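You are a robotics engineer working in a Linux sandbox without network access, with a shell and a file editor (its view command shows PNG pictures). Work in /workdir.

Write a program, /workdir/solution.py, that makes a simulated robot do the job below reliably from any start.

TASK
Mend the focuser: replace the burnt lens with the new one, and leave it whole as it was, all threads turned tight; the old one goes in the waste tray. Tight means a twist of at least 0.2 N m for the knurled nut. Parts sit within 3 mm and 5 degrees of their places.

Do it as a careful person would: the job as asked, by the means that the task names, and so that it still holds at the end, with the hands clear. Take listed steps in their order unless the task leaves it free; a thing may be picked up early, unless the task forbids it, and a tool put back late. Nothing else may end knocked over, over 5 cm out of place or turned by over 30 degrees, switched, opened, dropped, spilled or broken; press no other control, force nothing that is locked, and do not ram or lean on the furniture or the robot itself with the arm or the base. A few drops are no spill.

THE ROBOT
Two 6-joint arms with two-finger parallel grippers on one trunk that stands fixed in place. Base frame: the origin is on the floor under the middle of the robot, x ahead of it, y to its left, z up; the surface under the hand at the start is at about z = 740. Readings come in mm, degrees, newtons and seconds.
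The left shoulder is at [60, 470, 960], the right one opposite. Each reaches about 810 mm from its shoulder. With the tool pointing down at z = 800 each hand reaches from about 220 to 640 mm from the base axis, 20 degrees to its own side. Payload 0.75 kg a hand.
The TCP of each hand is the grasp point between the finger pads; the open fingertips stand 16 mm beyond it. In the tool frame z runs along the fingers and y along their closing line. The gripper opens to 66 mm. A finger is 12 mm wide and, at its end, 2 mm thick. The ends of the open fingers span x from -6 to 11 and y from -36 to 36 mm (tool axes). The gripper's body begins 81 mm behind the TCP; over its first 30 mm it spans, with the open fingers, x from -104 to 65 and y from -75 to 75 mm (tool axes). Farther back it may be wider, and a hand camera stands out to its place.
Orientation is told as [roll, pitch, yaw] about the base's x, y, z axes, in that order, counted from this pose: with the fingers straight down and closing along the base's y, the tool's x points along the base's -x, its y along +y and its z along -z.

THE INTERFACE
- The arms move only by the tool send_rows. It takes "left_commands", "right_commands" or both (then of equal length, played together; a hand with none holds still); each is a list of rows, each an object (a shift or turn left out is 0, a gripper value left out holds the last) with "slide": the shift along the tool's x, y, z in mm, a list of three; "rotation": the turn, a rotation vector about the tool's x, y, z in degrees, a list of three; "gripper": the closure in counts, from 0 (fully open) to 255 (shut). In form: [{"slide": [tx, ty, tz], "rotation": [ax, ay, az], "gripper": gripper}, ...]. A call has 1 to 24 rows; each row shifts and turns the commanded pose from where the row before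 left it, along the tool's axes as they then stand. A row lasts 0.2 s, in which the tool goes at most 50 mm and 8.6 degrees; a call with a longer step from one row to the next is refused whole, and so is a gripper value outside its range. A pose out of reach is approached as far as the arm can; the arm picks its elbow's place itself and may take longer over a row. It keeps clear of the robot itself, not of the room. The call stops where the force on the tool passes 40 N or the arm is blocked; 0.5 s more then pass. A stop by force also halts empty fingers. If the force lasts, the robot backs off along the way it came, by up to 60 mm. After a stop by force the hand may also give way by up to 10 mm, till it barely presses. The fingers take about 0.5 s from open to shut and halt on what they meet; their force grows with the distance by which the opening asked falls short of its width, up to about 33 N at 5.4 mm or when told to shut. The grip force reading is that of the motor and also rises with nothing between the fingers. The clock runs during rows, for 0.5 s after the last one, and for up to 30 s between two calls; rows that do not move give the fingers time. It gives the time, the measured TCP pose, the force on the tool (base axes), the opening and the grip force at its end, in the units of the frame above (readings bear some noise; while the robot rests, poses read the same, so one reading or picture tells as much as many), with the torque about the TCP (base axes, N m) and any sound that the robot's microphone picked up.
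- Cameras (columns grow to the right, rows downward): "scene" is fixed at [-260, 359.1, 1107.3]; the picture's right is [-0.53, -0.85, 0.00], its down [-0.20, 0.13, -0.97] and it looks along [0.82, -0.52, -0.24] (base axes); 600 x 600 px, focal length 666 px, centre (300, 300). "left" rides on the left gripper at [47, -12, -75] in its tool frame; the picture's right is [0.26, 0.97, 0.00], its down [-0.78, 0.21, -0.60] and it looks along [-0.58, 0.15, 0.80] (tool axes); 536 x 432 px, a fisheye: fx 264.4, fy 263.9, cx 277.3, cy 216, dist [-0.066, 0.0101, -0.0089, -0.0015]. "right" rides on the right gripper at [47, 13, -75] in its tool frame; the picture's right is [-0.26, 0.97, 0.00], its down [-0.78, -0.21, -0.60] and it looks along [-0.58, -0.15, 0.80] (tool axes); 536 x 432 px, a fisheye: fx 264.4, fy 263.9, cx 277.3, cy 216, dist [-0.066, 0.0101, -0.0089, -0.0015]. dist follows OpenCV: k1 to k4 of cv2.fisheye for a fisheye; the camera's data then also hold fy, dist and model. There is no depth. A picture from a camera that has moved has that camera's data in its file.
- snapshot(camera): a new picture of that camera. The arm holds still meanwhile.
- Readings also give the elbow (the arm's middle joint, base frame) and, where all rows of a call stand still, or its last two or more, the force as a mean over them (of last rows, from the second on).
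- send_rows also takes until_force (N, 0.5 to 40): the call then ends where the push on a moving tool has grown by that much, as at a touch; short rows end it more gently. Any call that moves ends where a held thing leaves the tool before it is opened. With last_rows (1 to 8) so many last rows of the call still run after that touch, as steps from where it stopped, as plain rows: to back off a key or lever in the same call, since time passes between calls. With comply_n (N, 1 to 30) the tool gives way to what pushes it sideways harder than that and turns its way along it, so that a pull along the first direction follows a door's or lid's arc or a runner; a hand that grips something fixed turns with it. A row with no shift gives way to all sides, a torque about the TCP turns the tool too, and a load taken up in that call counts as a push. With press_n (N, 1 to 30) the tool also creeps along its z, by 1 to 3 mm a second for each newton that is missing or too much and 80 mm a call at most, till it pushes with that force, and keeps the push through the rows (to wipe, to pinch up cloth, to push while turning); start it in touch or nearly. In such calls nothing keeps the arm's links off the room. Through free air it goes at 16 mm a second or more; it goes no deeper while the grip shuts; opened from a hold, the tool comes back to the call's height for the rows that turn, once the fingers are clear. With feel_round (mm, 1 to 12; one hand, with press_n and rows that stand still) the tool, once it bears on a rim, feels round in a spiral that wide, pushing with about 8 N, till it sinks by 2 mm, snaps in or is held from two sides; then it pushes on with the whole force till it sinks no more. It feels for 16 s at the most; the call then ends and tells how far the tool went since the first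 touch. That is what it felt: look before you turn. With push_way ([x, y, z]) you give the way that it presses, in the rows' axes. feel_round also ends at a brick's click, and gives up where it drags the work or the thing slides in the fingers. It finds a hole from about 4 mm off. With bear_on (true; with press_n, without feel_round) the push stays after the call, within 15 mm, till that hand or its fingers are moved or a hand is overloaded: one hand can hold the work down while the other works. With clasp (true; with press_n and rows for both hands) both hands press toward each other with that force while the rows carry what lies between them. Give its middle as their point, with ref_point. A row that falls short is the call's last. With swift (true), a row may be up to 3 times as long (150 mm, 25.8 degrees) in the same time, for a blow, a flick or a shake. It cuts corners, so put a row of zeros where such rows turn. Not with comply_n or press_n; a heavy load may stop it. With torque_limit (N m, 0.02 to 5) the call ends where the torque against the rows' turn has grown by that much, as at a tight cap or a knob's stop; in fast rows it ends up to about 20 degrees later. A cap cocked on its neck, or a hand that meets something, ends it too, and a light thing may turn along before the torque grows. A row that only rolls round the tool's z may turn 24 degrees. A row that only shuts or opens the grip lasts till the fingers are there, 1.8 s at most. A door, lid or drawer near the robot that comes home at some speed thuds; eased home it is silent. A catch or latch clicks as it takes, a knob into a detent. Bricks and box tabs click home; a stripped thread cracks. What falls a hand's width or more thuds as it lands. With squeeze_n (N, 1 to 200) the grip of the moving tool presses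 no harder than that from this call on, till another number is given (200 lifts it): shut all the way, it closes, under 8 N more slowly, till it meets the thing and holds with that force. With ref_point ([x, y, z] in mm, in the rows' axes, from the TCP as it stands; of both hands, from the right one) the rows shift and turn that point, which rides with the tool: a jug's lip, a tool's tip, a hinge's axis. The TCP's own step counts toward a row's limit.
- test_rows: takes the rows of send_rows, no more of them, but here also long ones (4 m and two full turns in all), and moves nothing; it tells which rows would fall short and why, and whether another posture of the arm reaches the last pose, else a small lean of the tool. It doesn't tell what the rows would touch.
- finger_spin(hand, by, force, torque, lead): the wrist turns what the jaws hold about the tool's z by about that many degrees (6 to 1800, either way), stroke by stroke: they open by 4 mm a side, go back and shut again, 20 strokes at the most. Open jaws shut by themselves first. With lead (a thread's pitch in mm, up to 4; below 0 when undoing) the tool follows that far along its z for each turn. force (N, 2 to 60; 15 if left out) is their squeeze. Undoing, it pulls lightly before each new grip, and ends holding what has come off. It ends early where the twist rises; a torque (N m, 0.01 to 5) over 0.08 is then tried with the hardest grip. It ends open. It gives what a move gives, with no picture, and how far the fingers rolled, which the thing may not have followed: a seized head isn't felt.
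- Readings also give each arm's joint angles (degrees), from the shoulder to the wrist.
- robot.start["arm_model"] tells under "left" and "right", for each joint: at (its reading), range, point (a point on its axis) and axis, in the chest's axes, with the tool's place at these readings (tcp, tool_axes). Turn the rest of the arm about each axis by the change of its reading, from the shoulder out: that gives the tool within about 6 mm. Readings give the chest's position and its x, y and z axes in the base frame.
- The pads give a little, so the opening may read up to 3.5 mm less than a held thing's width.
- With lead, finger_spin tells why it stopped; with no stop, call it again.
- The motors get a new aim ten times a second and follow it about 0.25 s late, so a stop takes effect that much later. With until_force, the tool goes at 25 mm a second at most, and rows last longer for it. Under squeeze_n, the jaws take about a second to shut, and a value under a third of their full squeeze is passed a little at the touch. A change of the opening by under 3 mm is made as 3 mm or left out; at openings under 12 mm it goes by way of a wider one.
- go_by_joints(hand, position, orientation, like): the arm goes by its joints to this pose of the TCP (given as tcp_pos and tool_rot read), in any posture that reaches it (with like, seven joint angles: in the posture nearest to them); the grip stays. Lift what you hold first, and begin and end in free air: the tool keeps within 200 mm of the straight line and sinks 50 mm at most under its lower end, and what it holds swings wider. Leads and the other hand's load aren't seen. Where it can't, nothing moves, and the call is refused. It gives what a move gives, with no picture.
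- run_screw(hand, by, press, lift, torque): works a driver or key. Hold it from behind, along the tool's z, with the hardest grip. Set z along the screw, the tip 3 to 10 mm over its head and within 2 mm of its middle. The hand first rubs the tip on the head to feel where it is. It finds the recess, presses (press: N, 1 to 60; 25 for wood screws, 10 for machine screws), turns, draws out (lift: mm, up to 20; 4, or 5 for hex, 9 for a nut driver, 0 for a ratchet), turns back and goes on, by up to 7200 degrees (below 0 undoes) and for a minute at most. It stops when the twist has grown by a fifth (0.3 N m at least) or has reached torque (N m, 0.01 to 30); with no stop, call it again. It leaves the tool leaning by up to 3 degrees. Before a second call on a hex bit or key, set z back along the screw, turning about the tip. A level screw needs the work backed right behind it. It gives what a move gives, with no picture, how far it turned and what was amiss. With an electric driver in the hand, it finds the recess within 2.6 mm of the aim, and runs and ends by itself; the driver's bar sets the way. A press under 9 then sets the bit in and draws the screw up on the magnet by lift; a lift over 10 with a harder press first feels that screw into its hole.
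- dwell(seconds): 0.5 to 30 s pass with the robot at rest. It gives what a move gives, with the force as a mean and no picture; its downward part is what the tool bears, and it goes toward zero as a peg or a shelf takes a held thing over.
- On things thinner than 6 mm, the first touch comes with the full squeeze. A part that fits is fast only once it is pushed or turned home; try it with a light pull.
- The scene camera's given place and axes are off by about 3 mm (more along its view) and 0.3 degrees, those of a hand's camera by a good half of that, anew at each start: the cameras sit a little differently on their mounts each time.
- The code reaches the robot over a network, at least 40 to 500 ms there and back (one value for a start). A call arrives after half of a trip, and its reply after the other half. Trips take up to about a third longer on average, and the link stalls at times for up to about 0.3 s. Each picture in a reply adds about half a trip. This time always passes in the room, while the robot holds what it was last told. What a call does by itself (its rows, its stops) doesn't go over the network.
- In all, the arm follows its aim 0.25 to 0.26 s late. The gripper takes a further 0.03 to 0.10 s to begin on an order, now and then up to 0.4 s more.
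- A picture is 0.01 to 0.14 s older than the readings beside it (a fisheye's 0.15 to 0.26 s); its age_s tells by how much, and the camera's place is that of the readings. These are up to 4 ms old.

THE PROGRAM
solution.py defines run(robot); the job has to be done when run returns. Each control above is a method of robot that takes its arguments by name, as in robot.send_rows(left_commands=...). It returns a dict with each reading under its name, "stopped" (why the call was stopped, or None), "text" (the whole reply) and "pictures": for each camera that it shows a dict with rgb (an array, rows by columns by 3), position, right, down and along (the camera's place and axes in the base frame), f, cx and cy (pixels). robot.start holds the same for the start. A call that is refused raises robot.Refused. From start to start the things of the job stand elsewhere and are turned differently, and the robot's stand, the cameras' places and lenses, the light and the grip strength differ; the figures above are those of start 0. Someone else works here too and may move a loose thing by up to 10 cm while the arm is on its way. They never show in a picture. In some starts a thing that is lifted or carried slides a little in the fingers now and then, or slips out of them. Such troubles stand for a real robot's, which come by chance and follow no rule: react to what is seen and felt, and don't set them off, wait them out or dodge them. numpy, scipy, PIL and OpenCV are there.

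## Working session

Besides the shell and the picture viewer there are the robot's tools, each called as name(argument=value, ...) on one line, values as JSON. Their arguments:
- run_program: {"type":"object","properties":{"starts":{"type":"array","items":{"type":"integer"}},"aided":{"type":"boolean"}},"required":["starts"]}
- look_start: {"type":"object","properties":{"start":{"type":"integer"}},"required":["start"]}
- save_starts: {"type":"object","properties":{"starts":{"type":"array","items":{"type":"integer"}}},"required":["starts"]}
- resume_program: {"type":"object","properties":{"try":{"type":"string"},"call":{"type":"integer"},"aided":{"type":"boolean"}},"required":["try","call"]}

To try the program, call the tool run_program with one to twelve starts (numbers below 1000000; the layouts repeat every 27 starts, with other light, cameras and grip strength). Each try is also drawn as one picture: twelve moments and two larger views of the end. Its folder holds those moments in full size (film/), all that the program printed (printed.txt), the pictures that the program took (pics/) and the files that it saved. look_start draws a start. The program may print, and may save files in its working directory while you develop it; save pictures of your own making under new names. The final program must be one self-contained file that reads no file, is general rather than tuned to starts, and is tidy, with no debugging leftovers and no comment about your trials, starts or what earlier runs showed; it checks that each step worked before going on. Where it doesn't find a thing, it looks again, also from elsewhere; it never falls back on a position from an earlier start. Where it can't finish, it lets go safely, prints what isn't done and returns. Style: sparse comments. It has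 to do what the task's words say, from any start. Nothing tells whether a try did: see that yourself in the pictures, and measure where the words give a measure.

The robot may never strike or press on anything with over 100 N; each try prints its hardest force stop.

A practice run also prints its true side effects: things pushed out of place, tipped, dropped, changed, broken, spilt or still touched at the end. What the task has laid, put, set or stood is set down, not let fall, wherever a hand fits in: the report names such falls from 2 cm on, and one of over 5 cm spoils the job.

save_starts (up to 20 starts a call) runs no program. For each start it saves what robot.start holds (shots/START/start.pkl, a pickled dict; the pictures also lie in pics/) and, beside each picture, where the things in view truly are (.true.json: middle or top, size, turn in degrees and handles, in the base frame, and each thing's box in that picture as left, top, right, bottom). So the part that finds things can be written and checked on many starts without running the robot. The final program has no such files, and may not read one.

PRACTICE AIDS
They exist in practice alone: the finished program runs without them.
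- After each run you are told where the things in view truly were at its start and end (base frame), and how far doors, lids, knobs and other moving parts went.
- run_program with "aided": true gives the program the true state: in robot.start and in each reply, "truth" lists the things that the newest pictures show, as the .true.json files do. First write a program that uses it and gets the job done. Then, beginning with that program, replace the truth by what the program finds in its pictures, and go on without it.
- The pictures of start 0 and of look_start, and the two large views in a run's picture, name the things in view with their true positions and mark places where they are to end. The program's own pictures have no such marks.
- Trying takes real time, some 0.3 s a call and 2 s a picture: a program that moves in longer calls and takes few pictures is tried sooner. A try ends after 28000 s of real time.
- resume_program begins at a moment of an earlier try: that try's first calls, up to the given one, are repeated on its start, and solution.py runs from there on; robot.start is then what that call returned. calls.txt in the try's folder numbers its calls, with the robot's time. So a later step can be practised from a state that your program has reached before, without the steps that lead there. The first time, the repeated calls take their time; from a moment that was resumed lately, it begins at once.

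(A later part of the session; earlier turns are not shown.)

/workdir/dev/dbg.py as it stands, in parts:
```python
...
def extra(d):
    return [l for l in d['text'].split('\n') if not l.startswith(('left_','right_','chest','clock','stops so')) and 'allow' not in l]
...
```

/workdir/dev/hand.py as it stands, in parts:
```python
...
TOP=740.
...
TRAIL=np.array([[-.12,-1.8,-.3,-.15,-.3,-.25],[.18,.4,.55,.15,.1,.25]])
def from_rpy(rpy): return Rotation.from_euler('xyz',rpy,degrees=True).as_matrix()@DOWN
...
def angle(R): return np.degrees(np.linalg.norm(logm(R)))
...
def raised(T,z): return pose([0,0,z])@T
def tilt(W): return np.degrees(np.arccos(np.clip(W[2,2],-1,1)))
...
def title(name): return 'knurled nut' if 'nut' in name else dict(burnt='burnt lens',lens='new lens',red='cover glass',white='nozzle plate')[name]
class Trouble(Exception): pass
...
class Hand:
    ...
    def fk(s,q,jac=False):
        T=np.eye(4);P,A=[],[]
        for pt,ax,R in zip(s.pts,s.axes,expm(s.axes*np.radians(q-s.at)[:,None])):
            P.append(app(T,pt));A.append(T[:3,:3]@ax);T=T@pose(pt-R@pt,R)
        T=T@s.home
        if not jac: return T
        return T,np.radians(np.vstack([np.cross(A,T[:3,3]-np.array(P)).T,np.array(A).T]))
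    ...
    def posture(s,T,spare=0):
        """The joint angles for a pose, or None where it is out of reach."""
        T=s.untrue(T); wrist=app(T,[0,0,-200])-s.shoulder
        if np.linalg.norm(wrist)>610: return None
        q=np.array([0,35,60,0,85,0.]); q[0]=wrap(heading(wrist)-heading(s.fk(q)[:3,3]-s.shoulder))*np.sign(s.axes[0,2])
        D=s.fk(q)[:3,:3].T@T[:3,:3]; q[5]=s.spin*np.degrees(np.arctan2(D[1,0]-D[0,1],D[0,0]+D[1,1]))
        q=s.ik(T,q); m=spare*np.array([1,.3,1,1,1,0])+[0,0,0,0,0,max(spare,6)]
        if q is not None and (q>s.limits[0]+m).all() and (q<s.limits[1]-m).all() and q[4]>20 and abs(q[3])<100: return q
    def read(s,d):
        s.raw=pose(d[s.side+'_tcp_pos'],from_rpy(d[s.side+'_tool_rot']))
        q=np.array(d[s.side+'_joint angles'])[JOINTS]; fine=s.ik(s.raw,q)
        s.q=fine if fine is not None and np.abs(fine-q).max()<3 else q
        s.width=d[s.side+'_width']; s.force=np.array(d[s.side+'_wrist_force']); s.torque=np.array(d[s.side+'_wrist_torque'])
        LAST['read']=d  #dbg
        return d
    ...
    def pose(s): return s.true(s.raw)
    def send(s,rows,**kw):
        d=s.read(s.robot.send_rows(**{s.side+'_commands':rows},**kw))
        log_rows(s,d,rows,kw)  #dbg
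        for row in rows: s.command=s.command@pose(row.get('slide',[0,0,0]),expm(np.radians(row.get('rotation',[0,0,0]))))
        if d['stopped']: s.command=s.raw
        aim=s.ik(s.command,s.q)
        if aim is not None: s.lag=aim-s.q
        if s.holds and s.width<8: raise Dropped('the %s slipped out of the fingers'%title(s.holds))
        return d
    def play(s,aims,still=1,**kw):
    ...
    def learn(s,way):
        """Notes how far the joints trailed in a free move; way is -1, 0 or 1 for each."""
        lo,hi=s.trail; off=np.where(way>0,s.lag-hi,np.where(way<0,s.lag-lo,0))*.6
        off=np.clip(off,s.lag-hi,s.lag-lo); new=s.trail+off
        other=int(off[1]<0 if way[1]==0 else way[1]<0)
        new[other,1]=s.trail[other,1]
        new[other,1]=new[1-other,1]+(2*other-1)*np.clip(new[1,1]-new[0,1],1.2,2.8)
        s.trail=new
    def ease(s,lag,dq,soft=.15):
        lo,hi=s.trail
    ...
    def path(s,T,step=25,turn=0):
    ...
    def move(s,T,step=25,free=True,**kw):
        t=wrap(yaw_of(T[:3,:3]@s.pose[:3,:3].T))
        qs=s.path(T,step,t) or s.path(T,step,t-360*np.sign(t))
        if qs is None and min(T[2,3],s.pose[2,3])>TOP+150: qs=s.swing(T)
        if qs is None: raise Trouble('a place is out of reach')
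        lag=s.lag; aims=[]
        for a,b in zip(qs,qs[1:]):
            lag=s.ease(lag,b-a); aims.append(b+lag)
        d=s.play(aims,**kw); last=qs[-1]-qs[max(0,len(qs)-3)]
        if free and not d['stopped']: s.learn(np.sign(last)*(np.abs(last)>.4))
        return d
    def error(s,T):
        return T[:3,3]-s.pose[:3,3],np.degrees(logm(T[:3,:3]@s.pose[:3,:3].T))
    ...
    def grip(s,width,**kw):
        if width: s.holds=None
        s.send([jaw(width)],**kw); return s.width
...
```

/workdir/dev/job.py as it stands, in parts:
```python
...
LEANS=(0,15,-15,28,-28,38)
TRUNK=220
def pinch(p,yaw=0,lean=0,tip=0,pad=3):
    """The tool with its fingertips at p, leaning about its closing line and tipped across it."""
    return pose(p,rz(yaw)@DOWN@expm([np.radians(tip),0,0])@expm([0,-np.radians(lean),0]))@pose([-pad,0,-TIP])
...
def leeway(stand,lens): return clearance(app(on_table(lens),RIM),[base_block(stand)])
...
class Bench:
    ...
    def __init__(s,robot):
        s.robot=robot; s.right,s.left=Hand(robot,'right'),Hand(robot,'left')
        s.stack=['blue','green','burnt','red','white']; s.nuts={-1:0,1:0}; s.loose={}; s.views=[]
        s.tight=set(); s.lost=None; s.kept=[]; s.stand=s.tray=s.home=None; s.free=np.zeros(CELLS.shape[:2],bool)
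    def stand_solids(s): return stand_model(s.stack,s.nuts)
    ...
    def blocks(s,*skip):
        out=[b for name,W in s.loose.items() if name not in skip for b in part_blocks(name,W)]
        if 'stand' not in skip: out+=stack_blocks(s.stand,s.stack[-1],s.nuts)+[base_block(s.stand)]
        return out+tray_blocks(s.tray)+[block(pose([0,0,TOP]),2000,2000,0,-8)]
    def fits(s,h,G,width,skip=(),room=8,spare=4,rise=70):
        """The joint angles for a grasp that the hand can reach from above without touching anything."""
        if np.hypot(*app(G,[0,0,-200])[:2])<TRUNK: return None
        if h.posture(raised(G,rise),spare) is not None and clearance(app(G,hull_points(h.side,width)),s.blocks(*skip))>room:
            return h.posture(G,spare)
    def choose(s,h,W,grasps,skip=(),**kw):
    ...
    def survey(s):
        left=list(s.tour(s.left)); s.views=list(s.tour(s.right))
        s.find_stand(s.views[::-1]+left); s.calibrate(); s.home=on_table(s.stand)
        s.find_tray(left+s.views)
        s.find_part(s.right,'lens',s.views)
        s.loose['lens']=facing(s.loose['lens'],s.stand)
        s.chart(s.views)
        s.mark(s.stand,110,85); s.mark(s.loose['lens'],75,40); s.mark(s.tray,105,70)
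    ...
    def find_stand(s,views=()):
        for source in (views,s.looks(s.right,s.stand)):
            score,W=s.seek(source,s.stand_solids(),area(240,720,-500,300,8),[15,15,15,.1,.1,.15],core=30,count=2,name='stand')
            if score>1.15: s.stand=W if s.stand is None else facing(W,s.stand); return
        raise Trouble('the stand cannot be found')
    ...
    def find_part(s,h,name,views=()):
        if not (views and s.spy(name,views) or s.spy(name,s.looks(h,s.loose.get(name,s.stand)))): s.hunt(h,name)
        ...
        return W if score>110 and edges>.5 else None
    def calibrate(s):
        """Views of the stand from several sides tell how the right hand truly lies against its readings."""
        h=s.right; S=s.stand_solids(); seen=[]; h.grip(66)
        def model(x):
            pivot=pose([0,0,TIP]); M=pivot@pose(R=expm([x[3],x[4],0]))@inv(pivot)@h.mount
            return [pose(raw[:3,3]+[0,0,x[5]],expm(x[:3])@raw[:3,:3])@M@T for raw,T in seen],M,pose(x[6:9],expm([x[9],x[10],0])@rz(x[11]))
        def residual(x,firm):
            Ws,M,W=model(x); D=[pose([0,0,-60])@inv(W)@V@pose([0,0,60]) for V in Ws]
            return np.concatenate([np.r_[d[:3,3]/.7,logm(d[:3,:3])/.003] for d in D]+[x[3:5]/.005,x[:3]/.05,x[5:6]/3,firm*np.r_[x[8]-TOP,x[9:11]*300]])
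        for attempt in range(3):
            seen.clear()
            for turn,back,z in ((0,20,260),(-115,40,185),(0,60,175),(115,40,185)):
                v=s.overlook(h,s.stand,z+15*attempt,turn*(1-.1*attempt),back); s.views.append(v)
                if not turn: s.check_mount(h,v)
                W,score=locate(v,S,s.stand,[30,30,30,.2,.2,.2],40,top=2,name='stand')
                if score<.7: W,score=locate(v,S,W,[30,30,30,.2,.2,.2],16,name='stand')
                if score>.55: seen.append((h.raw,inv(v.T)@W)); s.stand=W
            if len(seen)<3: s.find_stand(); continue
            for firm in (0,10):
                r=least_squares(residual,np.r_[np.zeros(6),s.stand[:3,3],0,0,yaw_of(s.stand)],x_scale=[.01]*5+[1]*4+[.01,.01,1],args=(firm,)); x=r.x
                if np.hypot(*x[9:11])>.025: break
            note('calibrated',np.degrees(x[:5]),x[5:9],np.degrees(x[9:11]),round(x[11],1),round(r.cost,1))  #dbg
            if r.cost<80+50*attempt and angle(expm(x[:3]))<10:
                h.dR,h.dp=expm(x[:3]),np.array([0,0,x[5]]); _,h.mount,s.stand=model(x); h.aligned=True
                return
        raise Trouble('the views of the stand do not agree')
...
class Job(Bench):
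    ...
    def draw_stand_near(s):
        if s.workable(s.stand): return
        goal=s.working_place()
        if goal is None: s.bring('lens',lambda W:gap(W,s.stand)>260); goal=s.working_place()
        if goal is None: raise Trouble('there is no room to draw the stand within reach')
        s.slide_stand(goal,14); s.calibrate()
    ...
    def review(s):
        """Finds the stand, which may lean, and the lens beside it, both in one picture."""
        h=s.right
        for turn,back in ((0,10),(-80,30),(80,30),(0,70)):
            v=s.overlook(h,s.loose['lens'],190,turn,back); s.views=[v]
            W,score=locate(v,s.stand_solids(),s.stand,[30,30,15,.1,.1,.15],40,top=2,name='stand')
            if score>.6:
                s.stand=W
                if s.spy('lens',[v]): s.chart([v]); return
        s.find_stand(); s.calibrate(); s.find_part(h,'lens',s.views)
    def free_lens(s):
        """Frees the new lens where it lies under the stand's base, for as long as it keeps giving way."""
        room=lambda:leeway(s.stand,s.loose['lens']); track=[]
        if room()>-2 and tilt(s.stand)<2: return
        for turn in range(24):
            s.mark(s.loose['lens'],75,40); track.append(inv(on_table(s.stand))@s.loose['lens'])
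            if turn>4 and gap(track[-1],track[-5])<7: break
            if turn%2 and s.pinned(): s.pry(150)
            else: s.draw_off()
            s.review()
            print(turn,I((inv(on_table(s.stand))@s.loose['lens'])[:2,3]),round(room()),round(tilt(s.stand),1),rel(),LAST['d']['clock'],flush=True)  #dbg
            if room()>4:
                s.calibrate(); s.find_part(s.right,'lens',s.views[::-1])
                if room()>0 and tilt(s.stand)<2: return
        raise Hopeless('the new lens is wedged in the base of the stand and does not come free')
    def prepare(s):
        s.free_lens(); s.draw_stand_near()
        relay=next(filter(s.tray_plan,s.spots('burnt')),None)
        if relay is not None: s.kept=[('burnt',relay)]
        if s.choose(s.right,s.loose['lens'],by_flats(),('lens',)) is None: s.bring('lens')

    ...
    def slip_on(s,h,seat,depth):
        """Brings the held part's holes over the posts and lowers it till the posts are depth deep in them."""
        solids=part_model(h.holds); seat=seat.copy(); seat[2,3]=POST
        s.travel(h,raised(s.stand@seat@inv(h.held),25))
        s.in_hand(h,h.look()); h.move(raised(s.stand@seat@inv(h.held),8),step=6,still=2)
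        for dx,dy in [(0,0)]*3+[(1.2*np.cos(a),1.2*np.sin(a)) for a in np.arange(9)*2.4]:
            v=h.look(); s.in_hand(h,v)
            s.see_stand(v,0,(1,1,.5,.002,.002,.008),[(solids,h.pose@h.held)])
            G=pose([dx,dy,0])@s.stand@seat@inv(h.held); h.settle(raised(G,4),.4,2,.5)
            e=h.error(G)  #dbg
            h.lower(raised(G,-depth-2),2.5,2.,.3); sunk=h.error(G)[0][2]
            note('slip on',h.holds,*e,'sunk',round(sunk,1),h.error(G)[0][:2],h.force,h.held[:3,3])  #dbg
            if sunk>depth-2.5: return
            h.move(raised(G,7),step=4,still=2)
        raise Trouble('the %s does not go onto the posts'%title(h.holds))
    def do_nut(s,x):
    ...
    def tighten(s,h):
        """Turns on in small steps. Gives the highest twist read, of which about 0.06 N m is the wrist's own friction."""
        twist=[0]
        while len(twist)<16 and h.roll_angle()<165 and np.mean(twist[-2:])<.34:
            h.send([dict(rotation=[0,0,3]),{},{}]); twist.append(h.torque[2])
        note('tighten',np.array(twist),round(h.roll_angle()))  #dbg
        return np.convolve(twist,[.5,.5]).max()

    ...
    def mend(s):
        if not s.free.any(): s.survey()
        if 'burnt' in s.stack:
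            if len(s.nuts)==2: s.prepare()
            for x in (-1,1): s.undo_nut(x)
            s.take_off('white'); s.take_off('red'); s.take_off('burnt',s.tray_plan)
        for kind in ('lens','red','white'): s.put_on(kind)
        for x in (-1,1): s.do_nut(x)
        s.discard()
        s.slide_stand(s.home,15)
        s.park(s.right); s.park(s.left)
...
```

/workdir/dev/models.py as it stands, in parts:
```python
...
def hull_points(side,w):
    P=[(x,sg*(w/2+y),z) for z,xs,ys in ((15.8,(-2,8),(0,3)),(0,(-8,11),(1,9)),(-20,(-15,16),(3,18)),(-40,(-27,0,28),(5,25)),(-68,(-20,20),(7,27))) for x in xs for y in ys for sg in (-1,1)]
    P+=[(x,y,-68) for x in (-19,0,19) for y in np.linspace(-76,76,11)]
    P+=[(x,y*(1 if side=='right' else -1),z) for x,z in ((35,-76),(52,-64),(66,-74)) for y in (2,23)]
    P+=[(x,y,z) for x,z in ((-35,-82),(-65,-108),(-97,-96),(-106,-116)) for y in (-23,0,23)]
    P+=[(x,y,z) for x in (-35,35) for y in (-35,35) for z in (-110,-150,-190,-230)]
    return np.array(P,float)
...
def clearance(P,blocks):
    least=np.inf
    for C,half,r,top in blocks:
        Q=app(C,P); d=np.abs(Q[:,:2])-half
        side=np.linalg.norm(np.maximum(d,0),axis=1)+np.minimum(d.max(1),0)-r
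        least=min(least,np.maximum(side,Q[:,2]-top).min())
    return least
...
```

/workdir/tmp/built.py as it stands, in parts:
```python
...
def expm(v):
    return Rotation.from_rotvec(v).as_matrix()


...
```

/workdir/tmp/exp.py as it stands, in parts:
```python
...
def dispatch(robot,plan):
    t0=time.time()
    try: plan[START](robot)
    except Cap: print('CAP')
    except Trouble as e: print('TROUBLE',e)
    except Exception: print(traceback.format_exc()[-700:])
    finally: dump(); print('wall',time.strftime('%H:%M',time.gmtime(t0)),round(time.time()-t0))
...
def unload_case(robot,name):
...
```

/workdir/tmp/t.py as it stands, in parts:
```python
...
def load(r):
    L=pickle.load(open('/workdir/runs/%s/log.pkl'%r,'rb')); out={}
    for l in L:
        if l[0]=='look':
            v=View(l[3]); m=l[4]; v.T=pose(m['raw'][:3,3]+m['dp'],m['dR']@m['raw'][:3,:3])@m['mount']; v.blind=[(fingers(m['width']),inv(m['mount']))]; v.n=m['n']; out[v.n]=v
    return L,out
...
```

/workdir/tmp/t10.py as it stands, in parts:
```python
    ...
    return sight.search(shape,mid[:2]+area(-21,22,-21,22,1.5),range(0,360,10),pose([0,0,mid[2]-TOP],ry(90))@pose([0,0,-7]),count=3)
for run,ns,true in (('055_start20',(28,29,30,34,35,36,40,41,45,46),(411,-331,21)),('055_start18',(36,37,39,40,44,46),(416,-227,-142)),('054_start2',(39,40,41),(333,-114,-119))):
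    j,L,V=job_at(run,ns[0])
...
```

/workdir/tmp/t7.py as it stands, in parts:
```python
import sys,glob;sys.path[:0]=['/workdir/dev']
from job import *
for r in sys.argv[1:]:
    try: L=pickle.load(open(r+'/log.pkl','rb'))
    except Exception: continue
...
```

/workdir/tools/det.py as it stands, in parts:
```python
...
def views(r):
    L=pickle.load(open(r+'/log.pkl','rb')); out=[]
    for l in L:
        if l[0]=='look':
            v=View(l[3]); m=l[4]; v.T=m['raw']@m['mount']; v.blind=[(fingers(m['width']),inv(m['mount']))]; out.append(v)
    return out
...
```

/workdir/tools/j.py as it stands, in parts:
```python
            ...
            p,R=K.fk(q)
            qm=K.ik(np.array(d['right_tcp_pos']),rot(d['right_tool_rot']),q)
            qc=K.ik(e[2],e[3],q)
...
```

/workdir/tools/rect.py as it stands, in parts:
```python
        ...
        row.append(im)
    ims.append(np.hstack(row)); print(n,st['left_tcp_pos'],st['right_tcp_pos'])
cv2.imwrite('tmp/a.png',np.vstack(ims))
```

View /workdir/runs/059_start14/film.png

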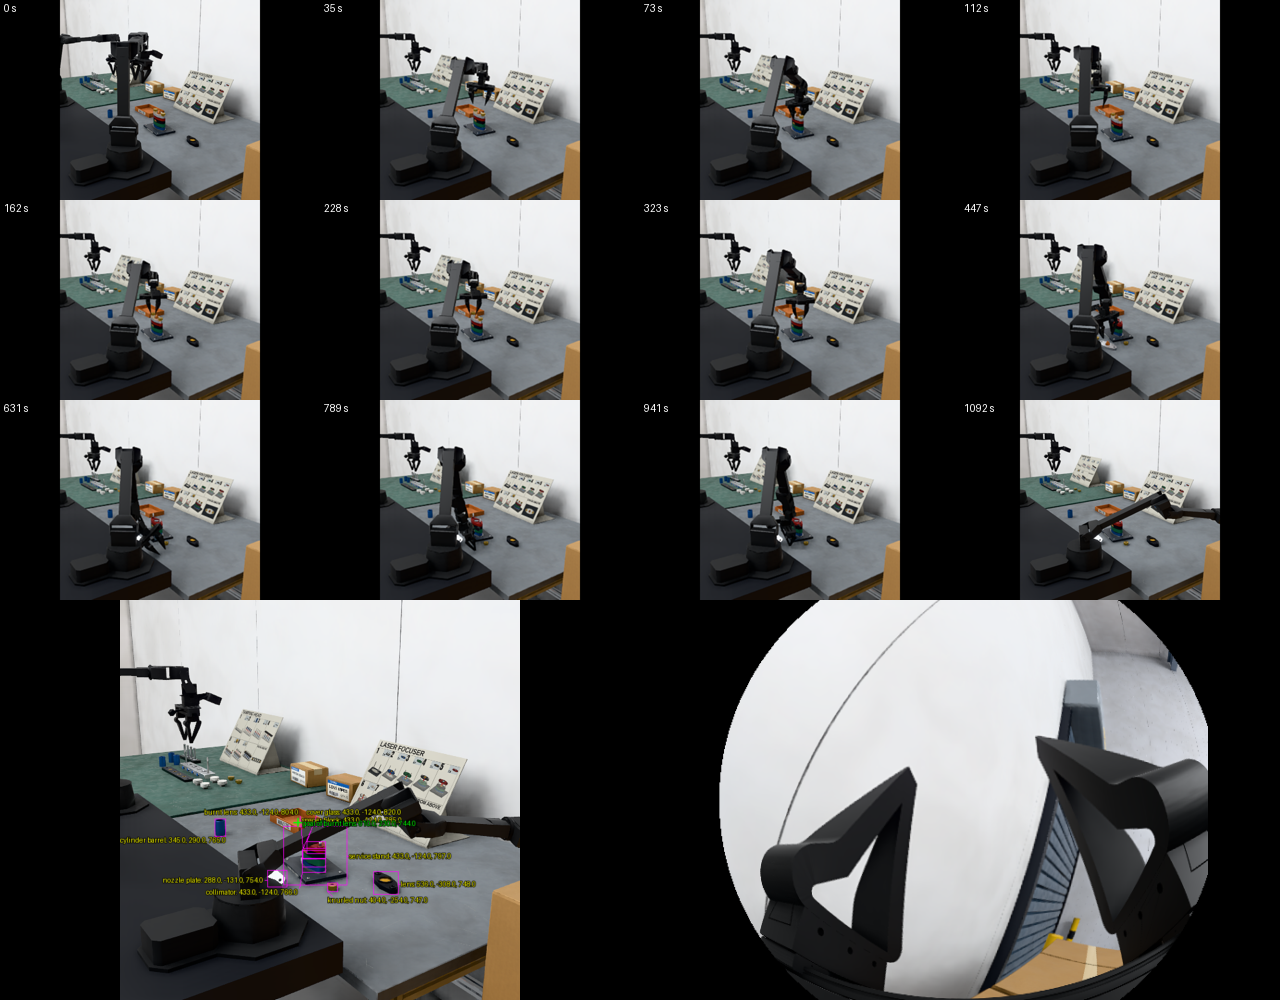

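```bash
cd /workdir; cat > tmp/t8.py <<'E'
import sys;sys.path[:0]=['/workdir/dev']
from job import *
L=pickle.load(open(sys.argv[1]+'/log.pkl','rb')); a,b=int(sys.argv[2]),int(sys.argv[3]); n=0; cmd=None
for l in L:
    if l[0] in('rows','look'): n+=1
    if l[0]=='rows' and l[1]=='right':
        d=l[2]; T=pose(d['right_tcp_pos'],from_rpy(d['right_tool_rot']))
        if cmd is None: cmd=T
        else:
            for row in l[4]: cmd=cmd@pose(row.get('slide',[0,0,0]),expm(np.radians(row.get('rotation',[0,0,0]))))
        if d['stopped']: cmd=T
        if a<=n<=b: print(n,len(l[4]),'tcp',I(T[:3,3]),'cmd-tcp',I(cmd[:3,3]-T[:3,3]),round(angle(cmd[:3,:3]@T[:3,:3].T)),'F',I(d['right_wrist_force']),str(d['stopped'])[:30],[e[e.find('(row'):][:90] for e in extra(d) if 'reach' in e])
        if n==331: print(d['text'][:700]); print([k for k in d if not k.startswith(('left','right'))])
E
python3 tmp/t8.py runs/059_start14 327 382; grep -h "out of reach, appro" runs/04[4-9]_*/notes.txt runs/05[0-4]_*/notes.txt -l | head -20 | tr '\n' ' '
```

```text
327 1 tcp [ 292 -151  906] cmd-tcp [ 2  1 -4] 1 F [-1 -2  1] None []
328 8 tcp [ 293 -152  904] cmd-tcp [-1  2  4] 1 F [ 2  6 -1] None []
329 6 tcp [ 291 -151  826] cmd-tcp [-3 -2 -7] 2 F [0 1 2] None []
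331 5 tcp [ 289 -148  812] cmd-tcp [ -6  11 -24] 2 F [0 0 3] None ["(row 2: the arm would meet the robot's body; short by 8.0 mm and 1.0 degrees)"]
clock: 545.9
left_tcp_pos: [293.5, 384.4, 1054.3]
left_tool_rot: [-0.8, -0.9, 0.0]
left_wrist_force: [0.4, 0.8, 0.2]
left_wrist_torque: [0.02, 0.01, 0.0]
left_width: 65.9
left_gripper_force: 0.0
left_joint angles: [19.7, -21.6, 0.0, 112.9, 0.5, 87.6, 19.6]
left_elbow: [7.8, 489.0, 1261.0]
right_tcp_pos: [288.7, -147.9, 812.5]
right_tool_rot: [-35.3, 3.6, 101.6]
right_wrist_force: [-0.3, -0.2, 2.6]
right_wrist_torque: [-0.12, -0.08, -0.13]
right_width: 55.7
right_gripper_force: 0.1
right_joint angles: [69.8, 20.0, 0.0, 125.3, -64.3, 35.2, 21.6]
right_elbow: [114.9, -321.1, 1221.8]
right hand out of reach, approached as far as the arm can: row 2 (row 2: the arm would meet the robot's body; sho
['stopped', 'text', 'clock', 'chest position', 'chest axes', 'stops so far', 'truth']
333 7 tcp [ 288 -147  812] cmd-tcp [-10  12 -58] 4 F [ 0 -1  2] None ["(row 1: the arm would meet the robot's body; short by 6.0 mm and 1.0 degrees)"]
334 2 tcp [ 288 -147  812] cmd-tcp [-18  13 -75] 7 F [0 0 2] None ["(row 1: the arm would meet the robot's body; short by 19.0 mm and 3.0 degrees)"]
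335 2 tcp [ 288 -147  812] cmd-tcp [-25  13 -92] 10 F [0 0 3] None ["(row 1: the arm would meet the robot's body; short by 19.0 mm and 3.0 degrees)"]
336 2 tcp [ 288 -147  812] cmd-tcp [ -34   13 -108] 13 F [-2 -1  2] None ["(row 1: the arm would meet the robot's body; short by 18.0 mm and 3.0 degrees)"]
337 2 tcp [ 288 -147  812] cmd-tcp [ -42   11 -124] 16 F [-1 -1  1] None ["(row 1: the arm would meet the robot's body; short by 19.0 mm and 3.0 degrees)"]
338 2 tcp [ 288 -147  811] cmd-tcp [ -51   10 -139] 19 F [-1 -1  2] None ["(row 1: the arm would meet the robot's body; short by 18.0 mm and 3.0 degrees)"]
339 2 tcp [ 288 -147  811] cmd-tcp [ -61    7 -153] 22 F [-1 -1  2] None ["(row 1: the arm would meet the robot's body; short by 18.0 mm and 3.0 degrees)"]
340 2 tcp [ 287 -145  811] cmd-tcp [ -65    9 -154] 24 F [-1  2  3] None ["(row 1: the arm would meet the robot's body; short by 5.0 mm and 2.0 degrees)"]
341 2 tcp [ 287 -145  811] cmd-tcp [ -68    8 -156] 26 F [0 1 2] None ["(row 1: the arm would meet the robot's body; short by 4.0 mm and 1.0 degrees)"]
342 2 tcp [ 287 -146  810] cmd-tcp [ -71    8 -158] 27 F [-1  1  3] None ["(row 1: the arm would meet the robot's body; short by 3.0 mm and 1.0 degrees)"]
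343 1 tcp [ 287 -146  810] cmd-tcp [ -71    8 -158] 27 F [0 0 2] None []
344 4 tcp [ 291 -116  872] cmd-tcp [ -40   11 -150] 26 F [ 1 -1 -4] None []
345 1 tcp [ 291 -116  873] cmd-tcp [ -40   11 -151] 26 F [ 1 -2 -4] None []
346 2 tcp [293 -93 911] cmd-tcp [ -25    9 -151] 26 F [ 0 -2 -3] None []
347 3 tcp [ 290 -111  955] cmd-tcp [  -7    0 -163] 27 F [ 0  6 -2] None []
348 7 tcp [ 298 -173  872] cmd-tcp [ -42    5 -174] 27 F [0 1 2] None []
350 10 tcp [ 294 -203  770] cmd-tcp [ -83   14 -165] 26 F [-8 -9 16] None []
352 12 tcp [ 294 -201  770] cmd-tcp [0 0 0] 0 F [-5 -2 11] stopped in row 5 (right hand): ["(row 4: the arm would meet the robot's body; short by 4.0 mm and 1.0 degrees)"]
353 5 tcp [ 293 -201  770] cmd-tcp [ -74   77 -110] 26 F [-5 -6 18] None ["(row 1: the arm would meet the robot's body; short by 35.0 mm and 6.0 degrees)"]
354 3 tcp [ 293 -201  770] cmd-tcp [-94 128 -91] 33 F [-5 -5 17] None ["(row 1: the arm would meet the robot's body; short by 29.0 mm and 5.0 degrees)"]
355 3 tcp [ 293 -201  770] cmd-tcp [-121  175  -68] 41 F [-5 -5 16] None ["(row 1: the arm would meet the robot's body; short by 29.0 mm and 5.0 degrees)"]
356 3 tcp [ 293 -201  770] cmd-tcp [-154  216  -41] 50 F [-4 -5 16] None ["(row 1: the arm would meet the robot's body; short by 30.0 mm and 5.0 degrees)"]
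357 3 tcp [ 293 -201  770] cmd-tcp [-192  252  -10] 58 F [-4 -4 15] None ["(row 1: the arm would meet the robot's body; short by 30.0 mm and 5.0 degrees)"]
358 3 tcp [ 293 -201  770] cmd-tcp [-234  281   24] 68 F [-4 -4 13] None ["(row 1: the arm would meet the robot's body; short by 31.0 mm and 5.0 degrees)"]
359 1 tcp [ 291 -199  769] cmd-tcp [-232  280   25] 67 F [-1 -3  2] None []
360 1 tcp [ 292 -199  770] cmd-tcp [-234  280   24] 67 F [ 1 -4  8] None []
361 3 tcp [ 314 -157  810] cmd-tcp [-234  260   57] 68 F [-1 -1 -3] None []
362 1 tcp [ 314 -157  810] cmd-tcp [-234  259   57] 68 F [ 0 -1 -4] None []
363 5 tcp [342 -54 926] cmd-tcp [-230  173   93] 68 F [ 0 -2 -3] None []
364 4 tcp [ 266 -126  965] cmd-tcp [-140  135   26] 68 F [ 1  6 -2] None []
365 8 tcp [ 269 -220  961] cmd-tcp [-95 193 -42] 68 F [0 6 0] None []
367 1 tcp [ 268 -220  961] cmd-tcp [-95 193 -42] 68 F [ 0  5 -1] None []
368 5 tcp [ 378 -324  969] cmd-tcp [ -79  340 -124] 67 F [-3 -4  0] None []
369 13 tcp [ 334 -321  774] cmd-tcp [0 0 0] 0 F [0 1 8] stopped in row 11 (right hand) []
371 17 tcp [ 334 -321  774] cmd-tcp [0 0 0] 0 F [-2  0  7] stopped in row 3 (right hand): []
372 24 tcp [ 334 -319  773] cmd-tcp [0 0 0] 0 F [-1  1  7] stopped in row 3 (right hand): []
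374 17 tcp [ 333 -317  772] cmd-tcp [0 0 0] 0 F [-1  2  9] stopped in row 3 (right hand): []
375 24 tcp [ 332 -316  771] cmd-tcp [0 0 0] 0 F [-1  2  9] stopped in row 3 (right hand): []
377 17 tcp [ 332 -316  770] cmd-tcp [0 0 0] 0 F [ 0  0 -1] stopped in row 3 (right hand): []
378 23 tcp [ 330 -315  769] cmd-tcp [0 0 0] 0 F [-3  2  9] stopped in row 3 (right hand): []
380 17 tcp [ 330 -315  768] cmd-tcp [0 0 0] 0 F [2 0 2] stopped in row 3 (right hand): []
381 24 tcp [ 329 -314  767] cmd-tcp [0 0 0] 0 F [-2  2 10] stopped in row 3 (right hand): []
runs/045_start3/notes.txt runs/054_start2/notes.txt 
```

```bash
cd /workdir; cat > tmp/t9.py <<'E'
import sys,glob;sys.path[:0]=['/workdir/dev']
from job import *
good=[];bad=[];txt=set(); lags=[]
for r in sorted(glob.glob('runs/05[1-9]_*/log.pkl')):
    try: L=pickle.load(open(r,'rb'))
    except Exception: continue
    for l in L:
        if l[0]=='rows':
            d=l[2]; sd=l[1]; T=pose(d[sd+'_tcp_pos'],from_rpy(d[sd+'_tool_rot'])); H=app(T,hull_points(sd,d[sd+'_width']))
            (bad if 'would meet' in d['text'] else good).append((r[5:-8],H,T))
            for e in extra(d):
                if 'reach' in e and len(txt)<6: txt.add(e[:24]+e[e.find('short by'):][-90:])
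zs=np.arange(740,1041,25)
env=lambda H:[int(H[(H[:,2]>=z)&(H[:,2]<z+25)&(np.abs(H[:,1])<560),0].min(initial=999)) for z in zs]
print(zs.tolist()); E=np.array([env(H) for r,H,T in good if r not in('059_start14','054_start2','055_start2')]); print('good min',E.min(0),'1%',np.percentile(E,.2,axis=0).astype(int))
seen=set()
for r,H,T in bad:
    k=(r,*np.round(T[:3,3]/15))
    if k not in seen: seen.add(k); print(r,I(T[:3,3]),env(H))
print(txt)
E
timeout 250 python3 tmp/t9.py
```

```text
[740, 765, 790, 815, 840, 865, 890, 915, 940, 965, 990, 1015, 1040]
good min [196 196 188 188 126 154 127 128 131 132 128 143 134] 1% [231 221 218 206 196 178 179 179 189 196 197 195 184]
054_start2 [ 319 -108  828] [999, 999, 316, 186, 168, 200, 259, 191, 168, 144, 216, 192, 999]
054_start2 [ 303 -166  870] [999, 999, 999, 999, 150, 176, 185, 153, 121, 90, 156, 124, 999]
054_start2 [249 -94 834] [999, 999, 999, 110, 90, 125, 156, 116, 89, 62, 139, 112, 999]
055_start2 [ 303 -115  842] [999, 999, 999, 188, 173, 198, 204, 183, 163, 142, 199, 178, 999]
055_start2 [ 188 -300  848] [999, 999, 999, 172, 160, 138, 134, 73, 61, 119, 113, 131, 106]
055_start2 [ 197 -174  838] [999, 999, 999, 172, 157, 139, 76, 109, 158, 113, 104, 156, 95]
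055_start2 [ 62  93 930] [999, 999, -33, -15, -86, -49, -53, -23, -35, -17, 999, 999, 999]
055_start2 [ 275 -157  838] [999, 241, 244, 152, 179, 181, 160, 220, 222, 999, 999, 999, 999]
059_start14 [ 289 -148  812] [999, 272, 218, 185, 209, 182, 167, 181, 144, 121, 999, 176, 999]
059_start14 [ 294 -201  770] [242, 224, 192, 212, 201, 185, 246, 166, 147, 207, 217, 999, 999]
059_start14 [ 342 -275  764] [311, 272, 213, 229, 297, 232, 215, 263, 198, 238, 999, 999, 999]
059_start14 [ 336 -262  761] [309, 271, 216, 202, 249, 233, 284, 218, 203, 254, 999, 999, 999]
059_start14 [ 327 -246  758] [306, 271, 296, 190, 251, 240, 302, 228, 240, 216, 999, 999, 999]
059_start14 [ 326 -239  757] [307, 281, 275, 205, 192, 320, 246, 236, 300, 226, 999, 999, 999]
059_start14 [ 326 -232  758] [307, 294, 276, 206, 193, 324, 249, 239, 305, 230, 999, 999, 999]
059_start14 [ 326 -231  758] [309, 295, 278, 207, 194, 326, 251, 242, 308, 233, 299, 999, 999]
059_start14 [ 328 -217  759] [313, 301, 284, 213, 200, 336, 261, 254, 266, 247, 327, 999, 999]
{'right hand out of reach,short by 29.0 mm and 1.0 degrees)', 'right hand out of reach,short by 30.0 mm and 1.0 degrees)', 'right hand out of reach,short by 12.0 mm and 1.0 degrees)', 'right hand out of reach,short by 4.0 mm and 0.0 degrees)', 'right hand out of reach,short by 4.0 mm and 1.0 degrees)', 'right hand out of reach,short by 33.0 mm and 2.0 degrees)'}
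```

```bash
cd /workdir; python3 - <<'E'
def edit(p,pairs):
    s=open(p).read()
    for a,b in pairs:
        assert s.count(a)==1,(a,s.count(a)); s=s.replace(a,b)
    open(p,'w').write(s)
edit('dev/hand.py',[
("""        if d['stopped']: s.command=s.raw
""","""        if d['stopped']: s.command=s.raw
        elif 'out of reach' in d['text']:
            # Later rows go on from as far as the arm got.
            s.command=s.fk(s.q+np.clip(s.lag,*s.trail)); d=dict(d,stopped='out of reach')
"""),
("        s.trail=new\n","        s.trail=np.clip(new,TRAIL-3,TRAIL+3)\n"),
("""        if free and not d['stopped']: s.learn(np.sign(last)*(np.abs(last)>.4))
""","""        if free and not d['stopped']: s.learn(np.sign(last)*(np.abs(last)>.4))
        if free and d['stopped'] and np.linalg.norm(s.error(T)[0])>25: raise Trouble('the arm is blocked on its way')
"""),
])
edit('dev/job.py',[
("TRUNK=220\n","TRUNK=220\nPLINTH=187\n"),
("""        if np.hypot(*app(G,[0,0,-200])[:2])<TRUNK: return None
        if h.posture(raised(G,rise),spare) is not None and clearance(app(G,hull_points(h.side,width)),s.blocks(*skip))>room:
""","""        hull=app(G,hull_points(h.side,width))
        if np.hypot(*app(G,[0,0,-200])[:2])<TRUNK or np.any((hull[:,0]<PLINTH)&(hull[:,2]<TOP+125)): return None
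        if h.posture(raised(G,rise),spare) is not None and clearance(hull,s.blocks(*skip))>room:
"""),
("s.tight=set(); s.lost=None; s.kept=[];","s.tight=set(); s.lost=None; s.kept=[]; s.levelled=False;"),
("    def calibrate(s):\n","    def calibrate(s,may_lean=False):\n"),
("S=s.stand_solids(); seen=[]; h.grip(66)\n","S=s.stand_solids(); seen=[]; h.grip(66); s.levelled=False\n"),
("                if np.hypot(*x[9:11])>.025: break\n","                if may_lean and np.hypot(*x[9:11])>.025: break\n"),
("_,h.mount,s.stand=model(x); h.aligned=True\n","_,h.mount,s.stand=model(x); h.aligned=True; s.levelled=firm>0\n"),
("s.find_stand(s.views[::-1]+left); s.calibrate();","s.find_stand(s.views[::-1]+left); s.calibrate(may_lean=True);"),
("        s.find_stand(); s.calibrate(); s.find_part(h,'lens',s.views)","        s.find_stand(); s.calibrate(may_lean=True); s.find_part(h,'lens',s.views)"),
("                s.calibrate(); s.find_part(s.right,'lens',s.views[::-1])\n                if room()>0 and tilt(s.stand)<2: return",
 "                s.calibrate(may_lean=True); s.find_part(s.right,'lens',s.views[::-1])\n                if clear(0): return"),
("""        room=lambda:leeway(s.stand,s.loose['lens']); track=[]
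        if room()>-2 and tilt(s.stand)<2: return
""","""        room=lambda:leeway(s.stand,s.loose['lens']); track=[]
        clear=lambda least:room()>(least if tilt(s.stand)<2 else 12)
        if clear(-2): return
"""),
("        s.free_lens(); s.draw_stand_near()\n","        s.draw_stand_near()\n"),
("""        if 'burnt' in s.stack:
            if len(s.nuts)==2: s.prepare()
""","""        whole='burnt' in s.stack and len(s.nuts)==2
        if whole: s.free_lens()
        if not s.levelled: s.calibrate()
        if whole: s.prepare()
        if 'burnt' in s.stack:
"""),
("""        for dx,dy in [(0,0)]*3+[(1.2*np.cos(a),1.2*np.sin(a)) for a in np.arange(9)*2.4]:
""","""        for i,aside in enumerate([0]*3+[1.2]*5+[1.8]*3+[2.4]*4):
"""),
("G=pose([dx,dy,0])@s.stand@seat","G=pose(rz(137.5*i)[:,0]*aside)@s.stand@seat"),
("""        raise Trouble('the %s does not go onto the posts'%title(h.holds))""","""        s.levelled=False
        raise Trouble('the %s does not go onto the posts'%title(h.holds))"""),
])
E
python3 - <<'E'
import pickle,glob,collections,sys
sys.path[:0]=['/workdir/dev']
C=collections.Counter(); stops=collections.Counter()
import numpy as np
for r in sorted(glob.glob('/workdir/runs/05[2-9]_*/log.pkl')):
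    try: L=pickle.load(open(r,'rb'))
    except Exception: continue
    for l in L:
        if l[0]=='rows':
            for line in l[2]['text'].split('\n'):
                if 'out of reach' in line: C[line[:40]]+=1
            if l[2]['stopped']: stops[r.split('/')[-2],l[2]['stopped'][l[2]['stopped'].find(':'):][:28]]+=1
print(C); print([(k,v) for k,v in stops.items() if 'force' in k[1] or 'block' in k[1]]); print(set(k[1] for k in stops))
E
grep -h "calibrated" runs/0[3-5][0-9]_*/notes.txt | sed 's/.*\] \[\([^]]*\)\] [-0-9.]* [0-9.]*$/\1/' | awk '{t=sqrt($1*$1+$2*$2); if(t>0.5) printf "%.1f ",t}' | tr ' ' '\n' | sort -n | uniq -c | tr '\n' ';'
```

```text
Counter({'right hand out of reach, approached as f': 137})
[(('054_start19', ': the force on the tool pass'), 13), (('054_start7', ': the force on the tool pass'), 2), (('056_start12', ': the force on the tool pass'), 17), (('056_start12', ': the arm was blocked (hand '), 1), (('059_start14', ': the force on the tool pass'), 101)]
{': the force on the tool pass', ': the torque grew by the amo', ': the held thing left the to', ': the arm was blocked (hand '}
      1 1.4;      1 1.5;      1 1.6;      3 1.7;      4 1.8;      3 1.9;      3 2.0;      4 2.1;      1 2.2;      1 2.3;      2 2.4;      1 2.5;      1 2.7;      3 2.8;      2 2.9;      3 3.0;      1 3.1;      1 3.2;      3 3.3;      3 3.4;      1 3.5;      2 3.6;      1 4.6;      2 4.7;      1 5.0;      2 5.3;      2 5.4;      3 5.5;      2 5.6;      2 5.7;      1 5.8;      2 6.3;      1 7.9;      1 8.0;      1 8.1;      2 8.2;      1 8.6;
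```

```bash
cd /workdir; python3 tools/build.py tmp/built.py | grep -v unread; (timeout 60 python3 tmp/t6.py 5 30 x | tail -3); cat > solution.py <<'E'
import sys;sys.path[:0]=['/workdir/dev','/workdir/tmp']
from exp import *
plan={s:job.run for s in (126853,18,22,26,12,20,2,8,11,24,3)}
plan[14]=lambda r:unload_case(r,'white')
def run(robot): dispatch(robot,plan)
E
```

```text
unused: []
2428 lines
Counter({('let go', None): 19, (np.str_('white'), 'staged'): 10, (np.str_('white'), 'ok'): 8, (np.str_('red'), 'staged'): 7, (np.str_('red'), 'ok'): 5, (np.str_('white'), 'the nozzle plate cannot b'): 1, (np.str_('red'), 'the cover glass cannot be'): 1})
```

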